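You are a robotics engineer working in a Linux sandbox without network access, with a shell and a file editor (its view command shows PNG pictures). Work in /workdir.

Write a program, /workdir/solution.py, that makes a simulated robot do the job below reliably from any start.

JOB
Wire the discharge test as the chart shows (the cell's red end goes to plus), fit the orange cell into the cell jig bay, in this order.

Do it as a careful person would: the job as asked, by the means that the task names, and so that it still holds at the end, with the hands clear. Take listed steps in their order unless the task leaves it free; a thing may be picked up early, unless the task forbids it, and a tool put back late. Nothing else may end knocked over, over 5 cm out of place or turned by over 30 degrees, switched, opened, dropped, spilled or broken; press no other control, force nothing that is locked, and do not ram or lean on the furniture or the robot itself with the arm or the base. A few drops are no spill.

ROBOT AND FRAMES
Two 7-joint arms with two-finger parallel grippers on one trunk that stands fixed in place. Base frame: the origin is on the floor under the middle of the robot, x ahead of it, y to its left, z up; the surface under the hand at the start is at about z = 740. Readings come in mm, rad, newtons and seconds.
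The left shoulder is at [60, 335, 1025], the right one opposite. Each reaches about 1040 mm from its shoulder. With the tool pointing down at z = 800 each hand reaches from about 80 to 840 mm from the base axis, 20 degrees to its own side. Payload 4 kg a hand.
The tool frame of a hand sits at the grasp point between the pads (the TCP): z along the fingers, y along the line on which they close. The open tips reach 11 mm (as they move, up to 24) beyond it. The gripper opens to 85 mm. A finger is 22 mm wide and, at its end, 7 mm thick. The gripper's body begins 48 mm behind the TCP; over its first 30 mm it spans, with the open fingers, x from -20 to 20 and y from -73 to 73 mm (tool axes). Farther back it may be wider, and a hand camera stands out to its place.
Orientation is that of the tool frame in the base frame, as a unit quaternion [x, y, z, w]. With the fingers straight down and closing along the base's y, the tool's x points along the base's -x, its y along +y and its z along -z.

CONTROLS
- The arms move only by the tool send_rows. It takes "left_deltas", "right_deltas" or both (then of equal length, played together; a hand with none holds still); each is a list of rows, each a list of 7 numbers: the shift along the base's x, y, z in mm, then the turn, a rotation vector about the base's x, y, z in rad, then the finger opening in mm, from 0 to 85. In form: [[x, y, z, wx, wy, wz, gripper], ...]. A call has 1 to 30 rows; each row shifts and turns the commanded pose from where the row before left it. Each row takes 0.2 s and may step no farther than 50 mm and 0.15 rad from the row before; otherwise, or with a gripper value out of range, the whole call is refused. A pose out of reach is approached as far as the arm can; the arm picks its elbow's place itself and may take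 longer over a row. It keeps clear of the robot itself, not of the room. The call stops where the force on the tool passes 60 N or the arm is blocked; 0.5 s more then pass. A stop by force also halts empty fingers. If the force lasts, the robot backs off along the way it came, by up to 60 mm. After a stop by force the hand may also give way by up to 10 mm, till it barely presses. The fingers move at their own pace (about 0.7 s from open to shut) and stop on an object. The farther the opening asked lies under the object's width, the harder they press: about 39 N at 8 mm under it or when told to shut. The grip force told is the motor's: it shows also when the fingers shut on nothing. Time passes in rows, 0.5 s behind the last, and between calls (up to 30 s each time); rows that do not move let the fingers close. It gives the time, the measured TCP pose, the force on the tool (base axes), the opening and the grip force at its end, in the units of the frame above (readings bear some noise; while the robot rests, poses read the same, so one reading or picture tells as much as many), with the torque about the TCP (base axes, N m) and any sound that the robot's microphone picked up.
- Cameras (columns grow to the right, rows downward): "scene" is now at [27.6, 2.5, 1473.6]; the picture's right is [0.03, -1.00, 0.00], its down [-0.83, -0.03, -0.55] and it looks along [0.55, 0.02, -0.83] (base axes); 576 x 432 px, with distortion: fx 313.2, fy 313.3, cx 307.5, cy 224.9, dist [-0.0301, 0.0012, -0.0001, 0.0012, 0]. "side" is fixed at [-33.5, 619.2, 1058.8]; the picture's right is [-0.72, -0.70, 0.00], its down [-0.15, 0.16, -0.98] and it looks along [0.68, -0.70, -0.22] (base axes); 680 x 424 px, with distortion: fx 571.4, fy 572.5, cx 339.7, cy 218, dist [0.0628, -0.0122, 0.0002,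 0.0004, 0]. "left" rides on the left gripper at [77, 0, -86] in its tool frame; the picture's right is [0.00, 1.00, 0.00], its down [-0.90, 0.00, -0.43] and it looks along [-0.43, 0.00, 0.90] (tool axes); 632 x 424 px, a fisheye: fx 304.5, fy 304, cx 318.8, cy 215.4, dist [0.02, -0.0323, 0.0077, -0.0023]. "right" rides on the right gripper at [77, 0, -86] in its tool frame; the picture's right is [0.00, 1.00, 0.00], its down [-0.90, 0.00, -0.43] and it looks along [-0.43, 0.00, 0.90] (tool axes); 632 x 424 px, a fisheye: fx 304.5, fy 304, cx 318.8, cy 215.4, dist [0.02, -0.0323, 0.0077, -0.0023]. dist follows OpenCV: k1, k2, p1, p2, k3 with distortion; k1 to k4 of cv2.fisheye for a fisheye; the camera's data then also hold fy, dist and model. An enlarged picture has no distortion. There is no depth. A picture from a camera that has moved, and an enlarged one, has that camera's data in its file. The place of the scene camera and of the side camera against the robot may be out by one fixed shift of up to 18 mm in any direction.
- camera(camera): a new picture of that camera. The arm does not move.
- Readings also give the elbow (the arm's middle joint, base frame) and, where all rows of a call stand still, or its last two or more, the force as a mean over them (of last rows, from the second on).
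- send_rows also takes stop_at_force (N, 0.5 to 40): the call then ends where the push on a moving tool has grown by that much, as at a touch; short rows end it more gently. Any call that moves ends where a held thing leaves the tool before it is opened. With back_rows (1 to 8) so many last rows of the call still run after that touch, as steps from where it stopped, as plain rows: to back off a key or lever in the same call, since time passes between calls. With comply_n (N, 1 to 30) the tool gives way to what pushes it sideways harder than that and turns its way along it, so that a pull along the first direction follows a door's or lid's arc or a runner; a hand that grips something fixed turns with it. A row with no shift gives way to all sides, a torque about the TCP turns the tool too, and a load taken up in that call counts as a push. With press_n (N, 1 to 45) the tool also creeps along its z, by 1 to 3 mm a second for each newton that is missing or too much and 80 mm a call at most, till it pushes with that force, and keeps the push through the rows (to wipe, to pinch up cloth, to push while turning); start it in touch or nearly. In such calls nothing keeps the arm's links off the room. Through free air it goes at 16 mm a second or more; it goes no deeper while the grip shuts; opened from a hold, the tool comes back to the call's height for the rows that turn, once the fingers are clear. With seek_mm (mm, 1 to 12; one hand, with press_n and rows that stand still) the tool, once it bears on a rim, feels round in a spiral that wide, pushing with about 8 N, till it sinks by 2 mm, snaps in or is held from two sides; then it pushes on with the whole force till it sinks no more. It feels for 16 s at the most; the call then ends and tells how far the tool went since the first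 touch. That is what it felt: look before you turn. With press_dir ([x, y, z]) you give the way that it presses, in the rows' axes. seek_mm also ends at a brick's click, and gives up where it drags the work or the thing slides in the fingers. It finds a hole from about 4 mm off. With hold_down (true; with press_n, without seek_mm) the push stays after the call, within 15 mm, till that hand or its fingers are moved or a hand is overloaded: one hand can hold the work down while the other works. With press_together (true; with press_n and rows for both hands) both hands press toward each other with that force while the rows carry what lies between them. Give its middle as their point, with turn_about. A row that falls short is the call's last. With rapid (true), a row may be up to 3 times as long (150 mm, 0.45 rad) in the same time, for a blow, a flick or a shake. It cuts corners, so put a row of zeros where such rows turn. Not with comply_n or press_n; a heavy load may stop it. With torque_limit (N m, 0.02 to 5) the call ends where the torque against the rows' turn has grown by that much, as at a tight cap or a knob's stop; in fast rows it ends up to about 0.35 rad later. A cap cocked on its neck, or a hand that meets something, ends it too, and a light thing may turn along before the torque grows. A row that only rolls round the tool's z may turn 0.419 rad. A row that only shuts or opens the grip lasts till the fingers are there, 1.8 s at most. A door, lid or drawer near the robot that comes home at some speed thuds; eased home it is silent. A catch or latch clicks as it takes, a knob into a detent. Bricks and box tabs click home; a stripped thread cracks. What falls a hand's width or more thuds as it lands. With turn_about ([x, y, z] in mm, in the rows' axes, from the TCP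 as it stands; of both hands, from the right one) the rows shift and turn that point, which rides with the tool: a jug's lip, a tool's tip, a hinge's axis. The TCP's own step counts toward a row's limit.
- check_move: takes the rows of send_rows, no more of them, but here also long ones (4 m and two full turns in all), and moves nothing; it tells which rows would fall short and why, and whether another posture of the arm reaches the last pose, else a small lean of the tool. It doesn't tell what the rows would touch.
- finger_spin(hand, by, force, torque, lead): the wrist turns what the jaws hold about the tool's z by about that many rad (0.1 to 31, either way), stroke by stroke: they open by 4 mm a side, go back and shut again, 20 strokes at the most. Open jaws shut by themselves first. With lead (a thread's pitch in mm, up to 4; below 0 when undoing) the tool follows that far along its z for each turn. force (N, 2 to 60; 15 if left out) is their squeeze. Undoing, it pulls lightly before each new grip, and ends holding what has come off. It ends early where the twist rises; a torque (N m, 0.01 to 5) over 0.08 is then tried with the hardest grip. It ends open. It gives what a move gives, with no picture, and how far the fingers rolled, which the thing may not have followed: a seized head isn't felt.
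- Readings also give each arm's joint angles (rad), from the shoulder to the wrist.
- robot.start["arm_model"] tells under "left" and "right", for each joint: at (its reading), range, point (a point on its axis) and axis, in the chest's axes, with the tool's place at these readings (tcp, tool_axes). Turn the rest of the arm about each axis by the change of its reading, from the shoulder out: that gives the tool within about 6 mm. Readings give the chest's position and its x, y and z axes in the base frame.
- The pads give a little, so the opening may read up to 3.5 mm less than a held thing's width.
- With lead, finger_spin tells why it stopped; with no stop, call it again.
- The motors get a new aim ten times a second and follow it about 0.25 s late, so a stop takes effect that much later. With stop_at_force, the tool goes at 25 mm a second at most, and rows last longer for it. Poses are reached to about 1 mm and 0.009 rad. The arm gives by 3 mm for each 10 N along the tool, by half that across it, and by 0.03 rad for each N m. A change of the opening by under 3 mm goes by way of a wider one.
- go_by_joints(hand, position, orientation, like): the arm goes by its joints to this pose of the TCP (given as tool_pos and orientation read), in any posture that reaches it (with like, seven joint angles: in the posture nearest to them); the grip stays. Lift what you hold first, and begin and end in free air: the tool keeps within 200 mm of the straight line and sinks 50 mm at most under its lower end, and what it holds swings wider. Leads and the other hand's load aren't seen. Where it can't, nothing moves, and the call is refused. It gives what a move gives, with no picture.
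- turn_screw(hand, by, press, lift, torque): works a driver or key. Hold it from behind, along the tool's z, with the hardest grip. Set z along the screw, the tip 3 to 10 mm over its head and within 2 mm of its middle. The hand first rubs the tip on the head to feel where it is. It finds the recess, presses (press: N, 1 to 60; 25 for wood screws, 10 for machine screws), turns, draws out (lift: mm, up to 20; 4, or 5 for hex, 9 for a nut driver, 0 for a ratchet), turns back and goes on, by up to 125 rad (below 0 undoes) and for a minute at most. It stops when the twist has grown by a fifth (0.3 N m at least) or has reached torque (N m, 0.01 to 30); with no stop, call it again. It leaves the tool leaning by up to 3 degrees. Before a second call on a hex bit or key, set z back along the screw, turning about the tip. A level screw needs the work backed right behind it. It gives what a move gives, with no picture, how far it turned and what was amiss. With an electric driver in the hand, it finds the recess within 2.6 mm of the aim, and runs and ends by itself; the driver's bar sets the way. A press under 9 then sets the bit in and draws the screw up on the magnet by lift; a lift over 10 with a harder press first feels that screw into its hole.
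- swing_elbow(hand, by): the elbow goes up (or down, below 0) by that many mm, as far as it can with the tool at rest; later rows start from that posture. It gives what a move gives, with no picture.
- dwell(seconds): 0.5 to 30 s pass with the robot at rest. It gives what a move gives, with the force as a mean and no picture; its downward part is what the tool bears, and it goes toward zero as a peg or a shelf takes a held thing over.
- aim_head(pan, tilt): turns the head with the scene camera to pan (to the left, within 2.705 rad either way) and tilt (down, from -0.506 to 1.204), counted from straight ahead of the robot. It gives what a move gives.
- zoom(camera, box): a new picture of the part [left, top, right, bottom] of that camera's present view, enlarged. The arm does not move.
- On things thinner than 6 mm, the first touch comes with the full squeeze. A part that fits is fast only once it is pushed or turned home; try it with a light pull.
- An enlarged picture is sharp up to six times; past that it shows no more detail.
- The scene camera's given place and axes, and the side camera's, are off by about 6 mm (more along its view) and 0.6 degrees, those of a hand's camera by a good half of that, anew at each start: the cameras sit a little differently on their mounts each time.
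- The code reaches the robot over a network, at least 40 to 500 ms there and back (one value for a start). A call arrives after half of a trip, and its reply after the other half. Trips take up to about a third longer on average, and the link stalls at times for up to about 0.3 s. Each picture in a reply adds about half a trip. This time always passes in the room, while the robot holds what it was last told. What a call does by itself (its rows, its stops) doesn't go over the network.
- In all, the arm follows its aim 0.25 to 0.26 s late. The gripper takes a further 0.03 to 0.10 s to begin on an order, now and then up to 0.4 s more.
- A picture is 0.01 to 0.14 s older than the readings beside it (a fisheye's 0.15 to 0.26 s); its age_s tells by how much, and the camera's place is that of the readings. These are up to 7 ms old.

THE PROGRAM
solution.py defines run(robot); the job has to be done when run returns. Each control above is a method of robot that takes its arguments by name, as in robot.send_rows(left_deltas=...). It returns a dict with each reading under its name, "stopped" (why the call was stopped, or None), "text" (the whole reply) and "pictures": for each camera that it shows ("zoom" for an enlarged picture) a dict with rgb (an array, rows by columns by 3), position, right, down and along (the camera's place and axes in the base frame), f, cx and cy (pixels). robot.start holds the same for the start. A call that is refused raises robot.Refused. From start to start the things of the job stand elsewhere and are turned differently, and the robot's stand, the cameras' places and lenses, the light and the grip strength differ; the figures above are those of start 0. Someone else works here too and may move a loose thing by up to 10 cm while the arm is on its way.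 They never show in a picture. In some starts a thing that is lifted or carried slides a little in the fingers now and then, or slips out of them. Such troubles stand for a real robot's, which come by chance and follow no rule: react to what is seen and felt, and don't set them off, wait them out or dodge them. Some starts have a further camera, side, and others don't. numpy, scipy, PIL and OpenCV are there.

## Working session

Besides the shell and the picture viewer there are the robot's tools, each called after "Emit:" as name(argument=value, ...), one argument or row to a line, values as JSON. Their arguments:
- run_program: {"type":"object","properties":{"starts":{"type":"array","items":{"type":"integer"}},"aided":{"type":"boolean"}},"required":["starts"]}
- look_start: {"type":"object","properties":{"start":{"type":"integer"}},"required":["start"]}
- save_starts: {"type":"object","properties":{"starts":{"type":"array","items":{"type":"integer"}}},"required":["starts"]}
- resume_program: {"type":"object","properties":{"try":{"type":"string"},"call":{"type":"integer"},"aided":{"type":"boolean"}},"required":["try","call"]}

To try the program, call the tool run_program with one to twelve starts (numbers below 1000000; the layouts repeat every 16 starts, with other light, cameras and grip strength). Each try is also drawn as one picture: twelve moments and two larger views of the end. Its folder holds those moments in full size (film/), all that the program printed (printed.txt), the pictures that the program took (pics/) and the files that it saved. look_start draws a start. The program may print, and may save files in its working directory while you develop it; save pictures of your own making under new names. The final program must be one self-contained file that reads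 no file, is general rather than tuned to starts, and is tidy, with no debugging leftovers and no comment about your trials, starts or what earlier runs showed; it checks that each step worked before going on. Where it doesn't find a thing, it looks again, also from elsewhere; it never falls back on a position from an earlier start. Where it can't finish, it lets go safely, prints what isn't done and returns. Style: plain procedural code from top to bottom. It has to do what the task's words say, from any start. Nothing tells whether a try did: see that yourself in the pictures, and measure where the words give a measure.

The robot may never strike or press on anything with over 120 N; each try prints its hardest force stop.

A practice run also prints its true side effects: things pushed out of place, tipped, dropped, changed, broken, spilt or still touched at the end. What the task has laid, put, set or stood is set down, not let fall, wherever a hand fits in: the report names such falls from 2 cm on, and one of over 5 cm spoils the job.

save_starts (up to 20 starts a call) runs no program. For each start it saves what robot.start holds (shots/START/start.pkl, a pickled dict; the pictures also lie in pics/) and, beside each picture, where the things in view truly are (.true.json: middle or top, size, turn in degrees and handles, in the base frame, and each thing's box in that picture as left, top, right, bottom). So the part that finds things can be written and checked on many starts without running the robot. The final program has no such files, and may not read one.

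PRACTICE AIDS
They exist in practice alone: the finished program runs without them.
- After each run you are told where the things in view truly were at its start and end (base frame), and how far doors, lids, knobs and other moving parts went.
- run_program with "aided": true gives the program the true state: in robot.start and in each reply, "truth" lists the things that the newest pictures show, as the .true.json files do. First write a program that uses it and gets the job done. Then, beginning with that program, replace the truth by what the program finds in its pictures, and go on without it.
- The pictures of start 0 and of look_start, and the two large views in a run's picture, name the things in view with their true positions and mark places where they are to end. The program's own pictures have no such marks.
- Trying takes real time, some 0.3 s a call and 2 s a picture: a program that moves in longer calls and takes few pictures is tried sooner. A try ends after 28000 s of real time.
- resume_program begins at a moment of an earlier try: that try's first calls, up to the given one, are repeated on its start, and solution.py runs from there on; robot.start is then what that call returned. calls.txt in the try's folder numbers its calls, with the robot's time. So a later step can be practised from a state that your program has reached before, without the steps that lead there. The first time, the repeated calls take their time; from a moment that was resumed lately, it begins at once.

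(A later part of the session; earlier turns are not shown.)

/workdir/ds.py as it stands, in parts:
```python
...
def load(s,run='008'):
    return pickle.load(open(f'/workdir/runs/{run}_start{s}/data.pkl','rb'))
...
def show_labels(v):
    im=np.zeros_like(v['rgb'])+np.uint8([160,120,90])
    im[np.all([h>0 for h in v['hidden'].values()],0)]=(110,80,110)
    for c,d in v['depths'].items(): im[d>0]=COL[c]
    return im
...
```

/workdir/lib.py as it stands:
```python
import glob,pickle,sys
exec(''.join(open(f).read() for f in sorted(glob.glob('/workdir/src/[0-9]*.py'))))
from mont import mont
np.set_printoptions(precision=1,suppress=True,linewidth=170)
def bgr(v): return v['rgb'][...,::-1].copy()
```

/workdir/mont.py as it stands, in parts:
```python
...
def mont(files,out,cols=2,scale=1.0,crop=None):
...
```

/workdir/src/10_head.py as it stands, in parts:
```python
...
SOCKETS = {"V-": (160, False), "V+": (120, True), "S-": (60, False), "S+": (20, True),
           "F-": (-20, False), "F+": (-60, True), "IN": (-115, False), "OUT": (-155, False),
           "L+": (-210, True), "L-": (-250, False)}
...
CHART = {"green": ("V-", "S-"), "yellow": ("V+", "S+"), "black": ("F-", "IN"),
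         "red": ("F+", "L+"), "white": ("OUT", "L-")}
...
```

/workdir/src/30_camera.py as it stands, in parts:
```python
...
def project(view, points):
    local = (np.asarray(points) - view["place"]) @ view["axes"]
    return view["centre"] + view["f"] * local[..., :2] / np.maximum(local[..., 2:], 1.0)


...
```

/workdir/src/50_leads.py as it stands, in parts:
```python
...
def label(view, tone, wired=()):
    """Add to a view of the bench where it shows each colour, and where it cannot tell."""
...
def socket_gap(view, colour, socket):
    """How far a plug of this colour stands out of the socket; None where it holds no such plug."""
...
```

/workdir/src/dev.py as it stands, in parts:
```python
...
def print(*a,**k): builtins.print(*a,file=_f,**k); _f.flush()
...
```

Emit:
run_program(
  starts=[17,18,19,21,22,23],
)

```text
start 17: the program ran to its end; ended at 972 s after 614 calls; force stops 0; side effects: none; picture: runs/010_start17/film.png
truly, at the start (base frame, mm): green jumper lead middle [331.0, 204.0, 743.0]; green plug middle [428.0, 211.0, 746.0], turned -101.0 degrees; green plug middle [419.0, 162.0, 746.0], turned -100.0 degrees; yellow jumper lead middle [308.0, 40.0, 743.0]; yellow plug middle [380.0, 105.0, 746.0], turned -62.0 degrees; yellow plug middle [403.0, 61.0, 746.0], turned -62.0 degrees; black jumper lead middle [330.0, -26.0, 746.0]; black plug middle [423.0, -3.0, 746.0], turned -88.0 degrees; black plug middle [424.0, -53.0, 746.0], turned -88.0 degrees; red jumper lead middle [263.0, -65.0, 743.0]; red plug middle [360.0, -68.0, 746.0], turned -106.0 degrees; red plug middle [346.0, -116.0, 746.0], turned -106.0 degrees; white jumper lead middle [335.0, -185.0, 743.0]; white plug middle [432.0, -179.0,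 746.0], turned -101.0 degrees; white plug middle [422.0, -228.0, 746.0], turned -101.0 degrees; orange cell middle [474.0, 284.0, 754.0], turned -74.0 degrees
truly, at the end (base frame, mm): green jumper lead middle [401.0, 148.0, 764.0]; green plug middle [493.0, 198.0, 776.0], turned -90.0 degrees; green plug middle [493.0, 98.0, 776.0], turned -90.0 degrees; yellow jumper lead middle [403.0, 111.0, 763.0]; yellow plug middle [493.0, 158.0, 776.0], turned -90.0 degrees; yellow plug middle [493.0, 58.0, 776.0], turned -91.0 degrees; black jumper lead middle [401.0, -28.0, 764.0]; black plug middle [493.0, 18.0, 776.0], turned -90.0 degrees; black plug middle [493.0, -77.0, 776.0], turned -90.0 degrees; red jumper lead middle [407.0, -97.0, 768.0]; red plug middle [493.0, -22.0, 776.0], turned -90.0 degrees; red plug middle [493.0, -172.0, 776.0], turned -90.0 degrees; white jumper lead middle [400.0, -164.0, 768.0]; white plug middle [493.0, -117.0, 776.0], turned -90.0 degrees; white plug middle [493.0, -212.0, 776.0], turned -90.0 degrees; orange cell middle [539.0, 37.0, 817.0], turned -180.0 degrees

start 18: the program ran to its end; ended at 1039 s after 529 calls; force stops 0; side effects: none; picture: runs/010_start18/film.png
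truly, at the start (base frame, mm): green jumper lead middle [384.0, 187.0, 743.0]; green plug middle [480.0, 195.0, 746.0], turned -100.0 degrees; green plug middle [472.0, 146.0, 746.0], turned -100.0 degrees; yellow jumper lead middle [451.0, 117.0, 743.0]; yellow plug middle [550.0, 129.0, 746.0], turned -103.0 degrees; yellow plug middle [539.0, 80.0, 746.0], turned -103.0 degrees; black jumper lead middle [414.0, -49.0, 743.0]; black plug middle [495.0, 7.0, 746.0], turned -69.0 degrees; black plug middle [510.0, -40.0, 746.0], turned -70.0 degrees; red jumper lead middle [434.0, -67.0, 744.0]; red plug middle [528.0, -88.0, 746.0], turned -118.0 degrees; red plug middle [505.0, -133.0, 746.0], turned -117.0 degrees; white jumper lead middle [358.0, -178.0, 742.0]; white plug middle [455.0, -181.0, 746.0], turned -107.0 degrees; white plug middle [440.0, -229.0, 746.0], turned -107.0 degrees; orange cell middle [529.0, 275.0, 754.0], turned -98.0 degrees
truly, at the end (base frame, mm): green jumper lead middle [502.0, 149.0, 762.0]; green plug middle [593.0, 198.0, 776.0], turned -90.0 degrees; green plug middle [593.0, 98.0, 776.0], turned -91.0 degrees; yellow jumper lead middle [503.0, 102.0, 761.0]; yellow plug middle [593.0, 158.0, 776.0], turned -90.0 degrees; yellow plug middle [593.0, 58.0, 776.0], turned -90.0 degrees; black jumper lead middle [502.0, -30.0, 761.0]; black plug middle [593.0, 18.0, 776.0], turned -90.0 degrees; black plug middle [593.0, -77.0, 776.0], turned -90.0 degrees; red jumper lead middle [513.0, -92.0, 765.0]; red plug middle [593.0, -22.0, 776.0], turned -90.0 degrees; red plug middle [592.0, -172.0, 776.0], turned 90.0 degrees; white jumper lead middle [501.0, -164.0, 765.0]; white plug middle [593.0, -117.0, 776.0], turned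 -90.0 degrees; white plug middle [593.0, -212.0, 776.0], turned -90.0 degrees; orange cell middle [641.0, 38.0, 817.0], turned -180.0 degrees

start 19: the program ran to its end; ended at 2903 s after 1635 calls; force stops 0; side effects: none; picture: runs/010_start19/film.png
truly, at the start (base frame, mm): green jumper lead middle [358.0, 181.0, 743.0]; green plug middle [447.0, 226.0, 746.0], turned -86.0 degrees; green plug middle [451.0, 176.0, 746.0], turned -86.0 degrees; yellow jumper lead middle [346.0, 70.0, 743.0]; yellow plug middle [440.0, 93.0, 746.0], turned -91.0 degrees; yellow plug middle [439.0, 43.0, 746.0], turned -91.0 degrees; black jumper lead middle [329.0, -21.0, 743.0]; black plug middle [426.0, -7.0, 746.0], turned -97.0 degrees; black plug middle [420.0, -57.0, 746.0], turned -97.0 degrees; red jumper lead middle [313.0, -148.0, 743.0]; red plug middle [409.0, -149.0, 746.0], turned -105.0 degrees; red plug middle [396.0, -197.0, 746.0], turned -105.0 degrees; white jumper lead middle [290.0, -293.0, 743.0]; white plug middle [381.0, -258.0, 746.0], turned -84.0 degrees; white plug middle [386.0, -307.0, 746.0], turned -84.0 degrees; orange cell middle [331.0, 235.0, 754.0], turned -104.0 degrees
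truly, at the end (base frame, mm): green jumper lead middle [404.0, 90.0, 760.0]; green plug middle [493.0, 148.0, 776.0], turned -90.0 degrees; green plug middle [493.0, 48.0, 776.0], turned -90.0 degrees; yellow jumper lead middle [403.0, 57.0, 760.0]; yellow plug middle [493.0, 108.0, 776.0], turned -90.0 degrees; yellow plug middle [493.0, 8.0, 776.0], turned -90.0 degrees; black jumper lead middle [402.0, -80.0, 762.0]; black plug middle [493.0, -32.0, 776.0], turned -90.0 degrees; black plug middle [493.0, -127.0, 776.0], turned -90.0 degrees; red jumper lead middle [410.0, -135.0, 768.0]; red plug middle [493.0, -72.0, 776.0], turned -90.0 degrees; red plug middle [492.0, -222.0, 776.0], turned -90.0 degrees; white jumper lead middle [400.0, -213.0, 770.0]; white plug middle [493.0, -167.0, 776.0], turned -90.0 degrees; white plug middle [493.0, -262.0, 776.0], turned -90.0 degrees; orange cell middle [331.0, 235.0, 754.0], turned -104.0 degrees

start 21: the program ran to its end; ended at 2698 s after 1537 calls; force stops 0; side effects: none; picture: runs/010_start21/film.png
truly, at the start (base frame, mm): green jumper lead middle [331.0, 153.0, 743.0]; green plug middle [416.0, 199.0, 746.0], turned -76.0 degrees; green plug middle [428.0, 151.0, 746.0], turned -76.0 degrees; yellow jumper lead middle [366.0, 89.0, 743.0]; yellow plug middle [462.0, 104.0, 746.0], turned -96.0 degrees; yellow plug middle [457.0, 54.0, 746.0], turned -96.0 degrees; black jumper lead middle [412.0, 1.0, 743.0]; black plug middle [509.0, 9.0, 746.0], turned -100.0 degrees; black plug middle [500.0, -40.0, 746.0], turned -100.0 degrees; red jumper lead middle [320.0, -70.0, 743.0]; red plug middle [417.0, -72.0, 746.0], turned -106.0 degrees; red plug middle [403.0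, -120.0, 746.0], turned -106.0 degrees; white jumper lead middle [408.0, -132.0, 743.0]; white plug middle [505.0, -125.0, 746.0], turned -101.0 degrees; white plug middle [496.0, -174.0, 746.0], turned -101.0 degrees; orange cell middle [393.0, 256.0, 754.0], turned -79.0 degrees
truly, at the end (base frame, mm): green jumper lead middle [452.0, 148.0, 762.0]; green plug middle [543.0, 198.0, 776.0], turned -90.0 degrees; green plug middle [543.0, 98.0, 776.0], turned -90.0 degrees; yellow jumper lead middle [451.0, 107.0, 764.0]; yellow plug middle [543.0, 158.0, 776.0], turned -90.0 degrees; yellow plug middle [543.0, 58.0, 776.0], turned -90.0 degrees; black jumper lead middle [453.0, -38.0, 759.0]; black plug middle [543.0, 18.0, 776.0], turned -90.0 degrees; black plug middle [543.0, -77.0, 776.0], turned -90.0 degrees; red jumper lead middle [470.0, -89.0, 770.0]; red plug middle [541.0, -22.0, 776.0], turned -90.0 degrees; red plug middle [541.0, -172.0, 776.0], turned -90.0 degrees; white jumper lead middle [459.0, -144.0, 770.0]; white plug middle [542.0, -212.0, 776.0], turned 90.0 degrees; white plug middle [543.0, -117.0, 776.0], turned 90.0 degrees; orange cell middle [591.0, 38.0, 817.0], turned 180.0 degrees

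start 22: the program ran to its end; ended at 3112 s after 1916 calls; force stops 0; side effects: none; picture: runs/010_start22/film.png
truly, at the start (base frame, mm): green jumper lead middle [387.0, 153.0, 743.0]; green plug middle [484.0, 151.0, 746.0], turned -107.0 degrees; green plug middle [470.0, 103.0, 746.0], turned -107.0 degrees; yellow jumper lead middle [391.0, 39.0, 743.0]; yellow plug middle [485.0, 64.0, 746.0], turned -90.0 degrees; yellow plug middle [485.0, 14.0, 746.0], turned -90.0 degrees; black jumper lead middle [350.0, -32.0, 743.0]; black plug middle [447.0, -28.0, 746.0], turned -102.0 degrees; black plug middle [437.0, -77.0, 746.0], turned -102.0 degrees; red jumper lead middle [403.0, -105.0, 743.0]; red plug middle [500.0, -99.0, 746.0], turned -104.0 degrees; red plug middle [489.0, -147.0, 746.0], turned -103.0 degrees; white jumper lead middle [352.0, -274.0, 743.0]; white plug middle [449.0, -269.0, 746.0], turned -102.0 degrees; white plug middle [438.0, -318.0, 746.0], turned -102.0 degrees; orange cell middle [368.0, 208.0, 754.0], turned -86.0 degrees
truly, at the end (base frame, mm): green jumper lead middle [462.0, 75.0, 788.0]; green plug middle [542.0, 148.0, 776.0], turned -89.0 degrees; green plug middle [542.0, 48.0, 776.0], turned -90.0 degrees; yellow jumper lead middle [486.0, 43.0, 790.0]; yellow plug middle [541.0, 108.0, 776.0], turned -90.0 degrees; yellow plug middle [543.0, 8.0, 776.0], turned 85.0 degrees; black jumper lead middle [432.0, -108.0, 758.0]; black plug middle [478.0, -18.0, 748.0], turned -53.0 degrees; black plug middle [543.0, -127.0, 776.0], turned 90.0 degrees; red jumper lead middle [457.0, -150.0, 763.0]; red plug middle [543.0, -72.0, 776.0], turned -89.0 degrees; red plug middle [543.0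, -222.0, 776.0], turned -90.0 degrees; white jumper lead middle [451.0, -217.0, 764.0]; white plug middle [543.0, -167.0, 776.0], turned -90.0 degrees; white plug middle [543.0, -262.0, 776.0], turned -90.0 degrees; orange cell middle [368.0, 208.0, 754.0], turned -86.0 degrees

start 23: the program ran to its end; ended at 1147 s after 706 calls; force stops 0; side effects: none; picture: runs/010_start23/film.png
truly, at the start (base frame, mm): green jumper lead middle [281.0, 172.0, 743.0]; green plug middle [378.0, 166.0, 746.0], turned -108.0 degrees; green plug middle [364.0, 122.0, 746.0], turned -105.0 degrees; yellow jumper lead middle [349.0, 84.0, 743.0]; yellow plug middle [446.0, 90.0, 746.0], turned -99.0 degrees; yellow plug middle [435.0, 41.0, 746.0], turned -102.0 degrees; black jumper lead middle [348.0, -34.0, 743.0]; black plug middle [440.0, -2.0, 746.0], turned -86.0 degrees; black plug middle [443.0, -52.0, 746.0], turned -86.0 degrees; red jumper lead middle [344.0, -162.0, 743.0]; red plug middle [440.0, -149.0, 746.0], turned -97.0 degrees; red plug middle [433.0, -199.0, 746.0], turned -97.0 degrees; white jumper lead middle [293.0, -290.0, 743.0]; white plug middle [360.0, -220.0, 746.0], turned -58.0 degrees; white plug middle [386.0, -262.0, 746.0], turned -58.0 degrees; orange cell middle [373.0, 221.0, 754.0], turned -91.0 degrees
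truly, at the end (base frame, mm): green jumper lead middle [401.0, 98.0, 763.0]; green plug middle [493.0, 148.0, 776.0], turned -90.0 degrees; green plug middle [493.0, 48.0, 776.0], turned -90.0 degrees; yellow jumper lead middle [432.0, 30.0, 773.0]; yellow plug middle [493.0, 108.0, 776.0], turned 91.0 degrees; yellow plug middle [493.0, 8.0, 776.0], turned 90.0 degrees; black jumper lead middle [401.0, -80.0, 763.0]; black plug middle [493.0, -32.0, 776.0], turned -90.0 degrees; black plug middle [493.0, -127.0, 776.0], turned -90.0 degrees; red jumper lead middle [407.0, -147.0, 766.0]; red plug middle [493.0, -72.0, 776.0], turned -90.0 degrees; red plug middle [493.0, -222.0, 776.0], turned -90.0 degrees; white jumper lead middle [401.0, -214.0, 766.0]; white plug middle [493.0, -167.0, 776.0], turned -90.0 degrees; white plug middle [493.0, -262.0, 776.0], turned -90.0 degrees; orange cell middle [539.0, -13.0, 817.0], turned -180.0 degrees
```

```bash
cd /workdir; cat > lg.sh <<'E'
#!/bin/bash
sed 's/np.float64//g; s/array//g; s/  */ /g' runs/$1/out.txt | grep -v '^posture\|out of reach' | cut -c1-150
E
chmod +x lg.sh; ./lg.sh 010_start17 | head -130
```

```text
bench [499.8, 38.35, 738.86] 0.03 mount [ 0.7 3.3 -9. ] [-0.1 0.3 0.2] miss 0.48 [6, 9, 6, 5, 6]
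bench [499.83, 37.57, 740.48] -0.05 mount [ 0.2 2. -0.9] [-0.1 -0.2 -0.1] miss 0.26 [6, 8, 6, 5, 6]
 75.5 green gaps {'V-': None, 'S-': None}
 77.9 ends [([-79., 173., 6.]), ([-88., 125., 6.])]
 plug [-88.4 125.7 6. -10.9 0. 1. ] room 2.0 20.0
 99.9 took 12.0 [-1.1 -0.2 -0.6]
 117.5 pushed True [0.7 0.3 0.1] 12.0
 119.9 plug_in True
 122.8 green gaps {'V-': None, 'S-': (0.0)}
 125.2 ends [([-70., 166., 6.])]
 plug [-69.4 165.3 6. 41.7 0. -1.8] room 2.0 20.0
 146.2 took 12.1 [ 0.2 1.8 -1.2]
 162.3 pushed True [-0.1 0.5 0.1] 12.1
 164.8 plug_in True
 167.4 green gaps {'V-': 1.0, 'S-': 1.5}
 169.5 yellow gaps {'V+': None, 'S+': None}
 171.8 ends [([-128., 65., 6.]), ([-104., 19., 6.])]
 plug [-127.3 63.4 6. 28.2 0. -5.1] room -inf None
 pinch 2.9 [-158.2 45.9 -0.3] way 38 toward 28
 189.7 spot [-72. 120. 6.]
 200.1 took 2.8 [-0.4 0.4 -0.2]
 220.6 move_end True
 223.8 yellow gaps {'V+': None, 'S+': None}
 226.1 ends [([-68., 124., 6.]), ([-106., 30., 6.])]
 plug [-105.5 31.2 6. -53.4 0. 1.5] room 2.0 20.0
 246.7 took 12.3 [-1.4 -0.6 0.6]
 266.2 pushed True [0.6 0.4 0. ] 12.3
 268.6 plug_in True
 271.2 yellow gaps {'V+': None, 'S+': 0.5}
 273.7 ends [([-68., 123., 6.])]
 plug [-71.6 122. 8.6 42.6 -7.3 7.9] room 2.0 20.0
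 294.0 took 12.1 [-1.2 -2.2 -0.3]
 311.2 pushed True [-0.6 0. 0.7] 12.1
 314.1 plug_in True
 316.9 yellow gaps {'V+': 1.5, 'S+': 1.0}
 323.5 black gaps {'F-': None, 'IN': None}
 326.0 ends [([-91., -41., 6.]), ([-89., -91., 6.])]
 plug [-83.6 -90.9 6. 1.1 0. 3.4] room 2.0 20.0
 347.5 took 12.0 [-1.1 1.6 -1.5]
 365.2 pushed True [-0.2 -0.5 -0. ] 12.0
 367.6 plug_in True
 370.4 black gaps {'F-': None, 'IN': 1.0}
 372.8 ends [([-58., -31., 6.])]
 plug [-57.9 -32.5 6. 32.1 0. -4. ] room 2.0 20.0
 394.7 took 12.0 [-0.3 0. -0.6]
 412.4 pushed True [ 0.2 -0.3 0.3] 12.0
 414.8 plug_in True
 417.7 black gaps {'F-': 2.5, 'IN': 1.0}
 419.9 red gaps {'F+': None, 'L+': None}
 422.1 ends [([-149., -102., 6.]), ([-163., -152., 6.])]
 plug [-162.1 -150.7 6. -17.1 0. 2.4] room 2.0 20.0
 443.9 took 11.9 [-0.7 -0.5 0.5]
 466.1 pushed True [-0.7 -0.5 0.1] 11.9
 468.5 plug_in True
 471.5 red gaps {'F+': None, 'L+': 0.5}
 473.8 ends [([-107., -97., 6.])]
 plug [-107.9 -97.7 6. 61.8 0. -4.5] room -7.2 20.0
 pinch 2.8 [-126.1 -132.9 0. ] way 39 toward 60
 490.7 spot [-72. -60. 6.]
 504.1 took 2.8 [ 0.4 -0.7 0.8]
 524.1 move_end True
 527.3 red gaps {'F+': None, 'L+': 0.5}
 529.9 ends [([-96., -49., 6.])]
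 plug [-97.4 -49.8 7.4 49.4 -3.8 -5. ] room -inf None
 pinch 1.9 [-120.9 -77.5 5. ] way 39 toward 47
 546.8 spot [-72. -60. 6.]
 558.6 took 2.7 [0.3 0.5 0.1]
 576.3 move_end True
 * 579.5 right [ 72.9 -135.2 164.8] ['heard: thud']
 579.5 red gaps {'F+': None, 'L+': 1.0}
 582.0 ends [([-93., -66., 6.])]
 plug [-94.2 -66.1 7.3 37.9 -5.3 -4.9] room 2.0 20.0
 603.9 took 11.8 [ 0.1 -0. -0.7]
 621.7 pushed True [ 0.9 -0.1 -0.9] 11.8
 624.1 plug_in True
 627.0 red gaps {'F+': 1.0, 'L+': 0.5}
 629.0 white gaps {'OUT': None, 'L-': None}
 631.5 ends [([ -76., -216., 6.]), ([ -85., -264., 6.])]
 plug [ -76.5 -215.4 6. -10.7 0. -3.3] room -3.3 17.0
 pinch 2.8 [-116. -208.5 -0.6] way 41 toward -14
 649.4 spot [ -72. -143. 6.]
 661.4 took 3.0 [-0.2 0.7 1.3]
 680.2 move_end True
 683.5 white gaps {'OUT': None, 'L-': None}
 685.8 ends [([ -70., -142., 6.]), ([-100., -239., 6.])]
 plug [ -71.5 -141.5 6.4 1.5 -5.6 -2.3] room 2.0 20.0
 707.4 took 12.0 [0.9 0.2 0.5]
 727.4 pushed True [ 0.5 -0.4 -0.6] 12.0
 729.8 plug_in True
 732.7 white gaps {'OUT': 0.5, 'L-': None}
 735.0 ends [([ -84., -249., 6.])]
 plug [ -84.7 -249.3 6. -48.2 0. 1.9] room 2.0 20.0
 757.5 took 12.0 [-0.1 0.4 0.8]
 775.1 pushed True [-1.1 -0.3 -0.3] 12.0
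 777.6 plug_in True
 780.2 white gaps {'OUT': 1.0, 'L-': 0.5}
 785.1 green gaps {'V-': 0.5, 'S-': 1.0}
 787.1 yellow gaps {'V+': 3.0, 'S+': 1.5}
 793.5 black gaps {'F-': 4.0, 'IN': 2.5}
 803.0 took 12.2 [ 0.2 -0.2 -0.9]
 * 814.9 right [-27.4 -19.9 59.3] ['stopped in row 3 (right hand): it sank and bears again, or is held from two sides; the commanded pose is now t']
 814.9 pushed False [-3.2 0.2 2. ] 12.2
 * 817.3 right [-70.9 -18.5 59.5] ['heard: pop']
 822.1 reseat None
 825.3 black gaps {'F-': None, 'IN': 1.0}
 827.7 ends [([-58., -12., 6.])]
 plug [-60.8 -14.1 6. 35.7 0. -2.3] room 2.0 20.0
 849.0 took 12.1 [ 0.4 -0.1 -0.1]
 866.1 pushed True [ 0.3 -0.4 0.1] 12.1
 868.5 plug_in True
 871.4 black gaps {'F-': 2.5, 'IN': 1.5}
 873.5 red gaps {'F+': 1.0, 'L+': 1.0}
 875.6 white gaps {'OUT': 0.5, 'L-': 0.5}
 881.3 green gaps {'V-': (0.0), 'S-': 0.5}
 883.2 yellow gaps {'V+': 2.5, 'S+': 1.5}
 889.1 black gaps {'F-': 0.5, 'IN': 0.5}
 891.2 red gaps {'F+': 0.5, 'L+': 0.5}
 893.3 white gaps {'OUT': 1.0, 'L-': 0.5}
 899.0 plus 90
 906.6 cell (([-25.7, 245.3, 12.5]), (-164.63143920898438))
 920.0 took 69.8 [ 0.4 -0.8 -13.2]
 938.3 carried True
 943.0 cell (([39.3, 0.1, 77.4]), (90.88527703285217))
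 950.3 pressed True
 954.3 cell (([39.3, 0.1, 77.3]), (90.71796751022339))
 957.2 green gaps {'V-': 0.5, 'S-': 0.5}
 959.3 yellow gaps {'V+': 3.0, 'S+': 1.5}
 965.8 black gaps {'F-': (0.0), 'IN': (0.0)}
 967.9 red gaps {'F+': 1.0, 'L+': 1.0}
 970.0 white gaps {'OUT': 0.5, 'L-': 0.5}
```

```bash
cd /workdir; cat > lg2.py <<'E'
import sys,re
# one line per attempt
for name in sys.argv[1].split(','):
    t0=float(sys.argv[2]) if len(sys.argv)>2 else 0; t1=float(sys.argv[3]) if len(sys.argv)>3 else 1e9
    out=[];T=0
    for l in open(f'/workdir/runs/{name}/out.txt'):
        l=re.sub(r'np.float64|array|[()\[\]{}\',]','',l); l=re.sub(r' +',' ',l).strip(); l=re.sub(r'(\d)\. ',r'\1 ',l+' ').strip()
        if l.startswith('posture') or 'out of reach' in l: continue
        m=re.match(r'([\d.]+) (\w+) gaps (.*)',l)
        if m:
            T=float(m[1]); g=m[3].replace('None','-').replace(': ','=')
            if t0<=T<=t1: out.append(f'\n{T:.0f} {g}')
            continue
        if not t0<=T<=t1: continue
        l=re.sub(r'^[\d.]+ ','',l)
        if l.startswith('ends'):
            if l.strip()=='ends': out.append('NOENDS')
            continue
        m=re.match(r'plug (\S+) (\S+) (\S+) (\S+) (\S+) (\S+) room (\S+)',l)
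        if m: v=[float(x) for x in m.groups()]; l='P(%.0f,%.0f,%.0f y%.0f p%.0f r%.0f) %.1f'%tuple(v)
        m=re.match(r'pinch (\S+) (\S+) (\S+) (\S+) way (\S+) toward (\S+)',l)
        if m: v=[float(x) for x in m.groups()]; l='C %.1f(%.0f,%.0f,%.0f w%.0f t%.0f)'%tuple(v)
        m=re.match(r'took (\S+) (\S+) (\S+) (\S+)',l)
        if m: l='w='+m[1]+(' +%s'%m[4] if float(m[4])>2.5 else '')
        l=re.sub(r'pushed True.*','IN',l); l=l.replace('plug_in True','').replace('move_end True','laid').replace('reseat None','RESEAT')
        m=re.match(r'\* \S+ \w+ (\S+) (\S+) (\S+) (.*)',l)
        if m: l='*'+re.sub(r'stopped in row \d+ \w+ hand: ','',m[4])[:26]
        m=re.match(r'move short \S+ (.*)',l)
        if m: v=[float(x) for x in m[1].split()]; l='short(%.0f,%.0f,%.0f>%.0f,%.0f,%.0f)'%tuple(v[3:6]+v[:3])
        out.append(l)
    s=' '.join(out)
    # merge bare inspections
    s=re.sub(r'\n\d+ (\S+=[\d.-]+ \S+=[\d.-]+) (?=\n)',r'|\1',s)
    print('==',name,s)
E
python3 lg2.py 010_start18,010_start23; python3 lg2.py 010_start19,010_start21 0 1250
```

```text
== 010_start18 bench 599.96 37.29 739.65 0.02 mount -2.9 -5.2 2.1 0 0.4 0.3 miss 0.40 6 7 6 6 4 6 bench 600.62 38.24 740.37 0.18 mount -2.4 0.8 -8.6 -0.1 0.3 0.4 miss 0.31 7 8 6 6 5 6 
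82 V-=- S-=- P(-136,110,6 y-10 p0 r2) -1.5 C 2.2(-208,120,-1 w73 t-4) spot -72 6 6 w=3.3 laid 
154 V-=- S-=- P(-73,5,6 y1 p0 r4) 2.0 w=11.9 IN  
214 V-=- S-=1.0 P(-89,160,6 y48 p0 r-2) 2.0 w=12.1 IN  |V-=0.5 S-=0.5
276 V+=- S+=- P(-58,92,6 y-13 p0 r-4) 2.0 w=11.8 IN  
331 V+=2.0 S+=- P(-54,37,6 y-34 p0 r7) -1.4 C -8.2(-151,88,-1 w113 t-41) w=11.9 IN  |V+=2.0 S+=1.0
398 F-=- IN=- P(-98,-80,6 y19 p0 r5) 2.0 w=11.9 *it sank and bears again or IN  
457 F-=- IN=1.0 P(-104,-19,6 y47 p0 r-2) 2.0 w=12.0 IN  |F-=2.0 IN=1.5
517 F+=- L+=- P(-77,-120,6 y-31 p0 r-1) -12.3 C 1.6(-163,-66,1 w99 t-20) spot -72 -66 6 w=2.5 laid 
585 F+=- L+=- P(-102,-163,6 y-51 p0 r-1) 2.0 w=12.0 IN  
646 F+=- L+=1.0 P(-102,-88,11 y80 p-12 r26) -inf C 2.3(-110,-127,15 w45 t81) spot -72 -66 6 w=2.7 laid *heard: thud short(-121,-59,259>-117,-66,250) 
726 F+=- L+=1.5 P(-74,-62,6 y-26 p0 r-0) 2.0 w=12.0 IN  |F+=1.0 L+=1.0
785 OUT=- L-=- P(-153,-217,6 y-16 p0 r-3) 2.0 w=12.0 IN  
844 OUT=1.5 L-=- P(-146,-272,6 y-79 p0 r-0) 2.0 w=12.2 *it sank and bears again or IN  |OUT=1.5 L-=1.5|V-=1.0 S-=0.5|V+=1.5 S+=0.5|F-=1.5 IN=1.0|F+=1.5 L+=1.5
936 OUT=1.5 L-=1.0 plus 90 cell -70.4 237.1 12.5 172.11732864379886 w=70.2 carried True cell 40.6 0.1 77.3 90.4426718200557 pressed True cell 40.2 0.1 77.6 89.9322319328785 |V-=1.0 S-=1.0|V+=2.0 S+=0.5|F-=2.0 IN=1.0|F+=1.0 L+=1.5
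1035 OUT=1.5 L-=1.5
== 010_start23 short(-56,-163,127>-64,-160,128) bench 499.82 -12.15 739.25 -0.11 mount 0.6 1.5 4.3 0.3 -0.1 0 miss 0.34 6 7 5 6 5 6 bench 500.9 -12.37 740.12 0.06 mount -1.6 0.6 -2.9 0.1 0.3 -0.2 miss 0.38 6 8 6 6 5 6 
68 V-=- S-=- P(-144,136,6 y-16 p0 r1) 0.1 w=11.8 IN  
116 V-=- S-=0.5 P(-102,177,6 y57 p0 r-3) 2.0 w=12.2 IN  |V-=0.5 S-=0.5
162 V+=- S+=- P(-72,55,6 y-13 p0 r6) -11.2 C 2.0(-155,68,-1 w86 t-8) spot -132 38 6 w=3.2 laid 
216 V+=- S+=- P(-125,86,6 y5 p0 r-3) -11.3 C 2.9(-162,83,-0 w38 t3) spot -72 120 6 w=3.1 laid 
272 V+=- S+=- P(-125,50,6 y-74 p5 r0) -inf C 1.8(-122,117,4 w84 t-177) spot -62 92 6 w=3.3 laid 
337 V+=- S+=- P(-192,96,6 y-184 p0 r3) 2.0 w=11.8 IN  
391 V+=3.0 S+=- P(-248,87,4 y155 p-5 r-2) 2.0 w=12.1 *it sank and bears again or IN  |V+=0.0 S+=0.5
468 F-=- IN=- P(-65,-41,6 y3 p0 r4) 2.0 w=12.2 IN  
522 F-=- IN=0.0 P(-66,9,8 y5 p-2 r-0) -inf C 2.7(-108,-1,0 w44 t26) spot -72 -32 6 w=0.0 move_end False 
569 F-=- IN=0.5 P(-67,10,6 y43 p0 r-2) -inf C 2.8(-95,-17,-0 w41 t43) spot -72 -38 6 w=3.3 laid 
618 F-=- IN=0.5 P(-75,-18,6 y43 p0 r-2) -inf C 2.8(-101,-43,0 w40 t43) spot -72 -38 6 w=3.4 laid 
669 F-=- IN=0.5 P(-80,-17,6 y44 p0 r-3) -inf C 2.8(-105,-43,0 w39 t44) spot -72 -38 6 w=2.8 laid 
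720 F-=- IN=0.0 P(-76,-18,6 y43 p0 r-3) -inf C 2.8(-102,-43,0 w38 t42) spot -72 -38 6 w=3.3 laid *heard: thud 
771 F-=- IN=0.5 P(-30,-43,6 y15 p0 r-0) -inf C 2.9(-64,-53,1 w37 t15) spot -72 -38 6 w=3.2 laid *heard: thud 
820 F-=- IN=0.5 P(-44,-22,6 y24 p0 r-2) 2.0 w=12.5 IN  |F-=0.5 IN=0.0
866 F+=- L+=- P(-68,-136,6 y-7 p0 r-2) 2.0 w=12.1 IN  
911 F+=0.5 L+=- P(-68,-178,6 y-44 p0 r4) 2.0 w=12.0 IN  |F+=0.5 L+=0.0
959 OUT=- L-=- P(-147,-212,6 y32 p0 r-1) 2.0 w=12.0 IN  
1007 OUT=1.0 L-=- P(-80,-256,6 y-46 p0 r0) 2.0 w=11.7 IN  |OUT=1.0 L-=0.0|V-=0.5 S-=1.0|V+=2.0 S+=1.5|F-=1.5 IN=1.0|F+=2.0 L+=0.5
1070 OUT=0.5 L-=0.5 plus 90 cell -127.2 233.1 12.5 178.77474975585938 w=70.1 carried True cell 39.1 -0.2 77.6 90.87594318389891 pressed True cell 39.1 -0.4 77.6 90.52346289157867 |V-=0.0 S-=0.5|V+=2.5 S+=1.5|F-=0.5 IN=0.5|F+=2.5 L+=0.5
1145 OUT=1.0 L-=1.0
== 010_start19 short(-58,-163,129>-64,-160,128) bench 500.73 -11.51 739.48 -0.15 mount -1.3 0.2 0.8 0.3 -0.2 0.3 miss 0.49 6 7 5 6 4 6 bench 499.42 -12.33 740.9 0.1 mount 0.6 -3.8 5.4 -0 0.2 0.3 miss 0.56 6 8 6 6 5 6 
69 V-=- S-=- P(-57,187,6 y4 p0 r2) 2.0 w=11.9 IN  
119 V-=- S-=1.0 P(-80,182,6 y45 p0 r-3) 2.0 w=11.8 IN  |V-=1.0 S-=1.0
169 V+=- S+=- P(-68,56,6 y-2 p0 r6) -inf C 1.9(-158,54,-1 w91 t-1) spot -72 92 6 w=3.3 laid 
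228 V+=- S+=- P(-81,72,8 y-17 p-8 r3) -inf C 1.8(-119,83,8 w40 t-10) spot -72 92 6 w=3.3 laid 
281 V+=- S+=- P(-73,92,8 y0 p-8 r-1) -inf C 2.6(-113,92,8 w40 t0) spot -72 38 6 w=3.3 laid 
336 V+=- S+=- P(-51,97,6 y8 p0 r-3) 2.0 w=12.0 IN  
382 V+=2.0 S+=- P(-61,45,6 y-20 p-5 r7) -5.7 C -12.6(-97,57,9 w37 t-14) 
397 V+=2.0 S+=- P(-62,45,6 y-20 p-5 r4) -5.3 C -12.8(-98,58,7 w39 t-18) 
413 V+=2.0 S+=- P(-62,45,7 y-20 p-5 r6) -5.5 C -12.2(-95,57,7 w38 t-18) 
428 V+=3.0 S+=- P(-62,45,7 y-20 p-5 r7) -5.5 C -12.0(-94,56,8 w37 t-18) 
443 V+=1.0 S+=- P(-62,45,7 y-20 p-6 r6) -5.4 C -12.5(-96,57,8 w38 t-13) w=11.9 IN  |V+=1.5 S+=1.0
498 F-=- IN=- P(-88,-44,6 y-7 p0 r-1) 2.0 w=11.9 IN  
546 F-=- IN=0.0 P(-72,-3,6 y44 p0 r-4) -inf C 2.8(-96,-28,-0 w39 t45) spot -72 -20 6 w=2.4 laid *heard: thud 
601 F-=- IN=0.5 P(-44,-16,6 y26 p0 r-1) 2.0 w=11.9 IN  |F-=2.0 IN=0.5
649 F+=- L+=- P(-98,-135,6 y-15 p0 r-1) 2.0 w=12.2 IN  
698 F+=2.0 L+=- P(-100,-178,6 y-59 p0 r4) 2.0 w=12.1 IN  
749 F+=4.0 L+=0.5 w=11.9 *it sank and bears again or pushed False -2 0.5 2.8 11.9 *heard: pop short(-71,-60,30>-71,-60,29) RESEAT *heard: thud 
791 F+=- L+=0.0 P(-35,-89,10 y19 p-14 r-6) -inf C 1.2(-113,-119,20 w92 t21) spot -72 -66 6 w=2.4 short(-148,-68,60>-164,-66,34) laid 
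848 F+=- L+=1.5 P(-96,-94,7 y19 p-7 r-4) -6.0 C 2.3(-147,-112,7 w57 t18) spot -72 -66 6 w=2.4 laid 
905 F+=- L+=1.5 P(-106,-94,6 y19 p-3 r-2) -7.1 C 2.5(-150,-110,4 w49 t18) spot -72 -66 6 w=2.3 laid 
960 F+=- L+=1.0 P(-110,-92,9 y23 p-5 r3) -5.8 C 2.5(-151,-108,8 w44 t17) spot -72 -66 6 w=2.6 laid 
1017 F+=- L+=1.5 P(-70,-78,6 y2 p0 r2) 2.0 w=11.8 IN  |F+=1.5 L+=1.5
1067 OUT=- L-=- P(-127,-247,6 y7 p0 r0) 2.0 w=12.0 IN  
1120 OUT=0.5 L-=- P(-104,-287,6 y-63 p0 r3) 2.0 w=12.1 IN  |OUT=0.5 L-=0.5|V-=1.0 S-=1.0|V+=2.5 S+=2.0
1184 F-=4.0 IN=1.0 w=11.9 pushed False -3.4 0 0.9 11.9 *heard: pop short(-67,-22,29>-68,-22,29) RESEAT 
1228 F-=- IN=1.0 P(-53,-19,6 y26 p0 r-2) 2.0 w=12.0 IN 
== 010_start21 bench 550.4 38.46 739.55 -0.06 mount -1.8 2.2 -5.4 -0.3 -0.1 0.1 miss 0.30 6 8 4 6 5 6 bench 549.65 37.71 740.97 -0.04 mount 0.2 -0.6 -7.6 -0.2 -0.3 0.1 miss 0.28 6 8 5 6 5 6 
71 V-=- S-=- P(-129,110,6 y13 p0 r2) 2.0 w=12.0 IN  
121 V-=- S-=1.5 P(-120,168,6 y66 p0 r-2) 2.0 w=11.9 IN  |V-=1.0 S-=1.0
171 V+=- S+=- P(-95,66,6 y-6 p0 r-2) -inf C 2.4(-160,75,-1 w65 t-13) spot -72 120 6 w=3.2 laid 
227 V+=- S+=- P(-72,126,6 y4 p0 r-3) 2.0 w=12.0 *it sank and bears again or IN  
274 V+=2.0 S+=- P(-86,15,6 y-50 p0 r7) 2.0 w=11.8 IN  |V+=2.0 S+=1.0
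329 F-=- IN=- P(-57,-76,6 y-10 p0 r-0) 2.0 w=12.3 IN  
378 F-=- IN=0.5 P(-43,-33,6 y22 p0 r-1) 2.0 w=11.9 IN  |F-=1.5 IN=0.5
426 F+=- L+=- P(-155,-156,6 y-16 p0 r3) 0.1 w=12.0 IN  
478 F+=- L+=1.0 P(-104,-103,6 y58 p0 r-4) -8.6 C 2.2(-144,-162,-0 w71 t50) spot -72 -60 6 w=3.1 laid 
536 F+=- L+=1.0 P(-102,-92,6 y23 p-5 r-5) -5.7 C 2.4(-151,-112,4 w55 t17) spot -72 -60 6 w=2.8 short(-173,-118,118>-174,-119,140) laid 
592 F+=- L+=1.0 P(-141,-50,8 y56 p-10 r-2) -inf C 2.5(-164,-84,9 w44 t55) spot -62 -66 6 w=2.8 laid 
650 F+=- L+=0.5 P(-82,-104,8 y1 p-13 r-3) -8.6 C -1.6(-155,-110,5 w76 t8) spot -62 -66 6 w=3.3 laid 
707 F+=- L+=0.5 P(-108,-99,8 y19 p-11 r-4) -7.5 C 2.3(-153,-116,10 w49 t21) spot -62 -66 6 w=2.8 short(-173,-124,111>-176,-125,140) laid 
763 F+=- L+=1.0 P(-93,-107,8 y2 p-14 r-5) -10.4 C 1.9(-162,-114,7 w74 t13) spot -62 -66 6 w=2.8 laid 
820 F+=- L+=0.5 P(-158,-75,9 y51 p-11 r-3) -inf C 2.5(-182,-105,11 w40 t50) spot -62 -66 6 w=3.1 laid 
875 F+=- L+=0.5 P(-86,-120,6 y-20 p-4 r-8) -inf C 1.0(-170,-118,-1 w108 t91) spot -62 -66 6 w=3.1 short(-115,-83,138>-106,-66,140) short(-137,-80,89>-170,-66,34) laid 
943 F+=- L+=1.0 P(-149,-117,12 y161 p-20 r-2) -inf C 0.5(-112,-137,38 w100 t90) spot -62 -66 6 w=2.9 short(-112,-164,118>-113,-162,140) short(-108,-158,118>-102,-66,140) short(-110,-151,106>-162,-66,34) laid |F+=- L+=1.0
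1000 OUT=- L-=- P(-61,-213,6 y11 p0 r4) -inf C 2.9(-98,-220,-1 w39 t11) spot -72 -250 6 w=2.8 laid 
1050 OUT=- L-=- P(-101,-201,6 y58 p0 r-0) -inf C 2.0(-145,-271,-1 w83 t56) spot -72 -83 6 w=3.2 laid 
1113 OUT=- L-=- P(-91,-99,16 y-41 p21 r6) -inf C 1.6(-171,-56,1 w99 t-12) spot -72 -83 6 w=3.0 laid 
1178 OUT=- L-=- P(-86,-114,6 y-32 p0 r3) -inf C 1.5(-148,-80,15 w83 t-1) spot -72 -250 6 w=3.3 laid 
1236 OUT=- L-=- P(-103,-278,6 y-56 p0 r2) 2.0 w=12.2 IN 
```

```bash
cd /workdir; cat > c9.py <<'E'
from ds import *
ims=[]
for s,t,k in ((17,793.5,'F-'),(17,959.3,'V+'),(17,959.3,'S+'),(19,749,'F+'),(19,1184,'F-'),(23,391,'V+'),(23,1130,'F+'),(23,1145,'L-')):
    D=load(s,'010'); col=[c for c in CHART if k in CHART[c]][0]
    x=min([x for x in D if x[0]=='inspect' and x[3]==col],key=lambda x:abs(x[1]-t))
    v=label(dict(x[4]),x[5])
    X,Y=np.meshgrid(np.arange(8,-50,-.2),np.arange(20,-20,-.2)+SOCKETS[k][0],indexing='ij'); q=project(v,np.stack([X,Y,0*X+42],-1)).astype(np.float32)
    a=cv2.remap(bgr(v),q[...,0],q[...,1],cv2.INTER_LINEAR); b=cv2.remap(show_labels(v),q[...,0],q[...,1],cv2.INTER_NEAREST)
    for im in(a,b): cv2.line(im,(0,40),(30,40),(255,0,255),1); cv2.line(im,(0,190),(30,190),(255,0,255),1)
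    cv2.putText(a,'%s %s'%(k,socket_gap(v,col,k)),(3,280),0,.5,(255,255,255),1)
    ims.append(np.vstack([a,b]))
mont(ims,'v/a.png',8,1)
E
python3 c9.py
```

```text
(no output)
```

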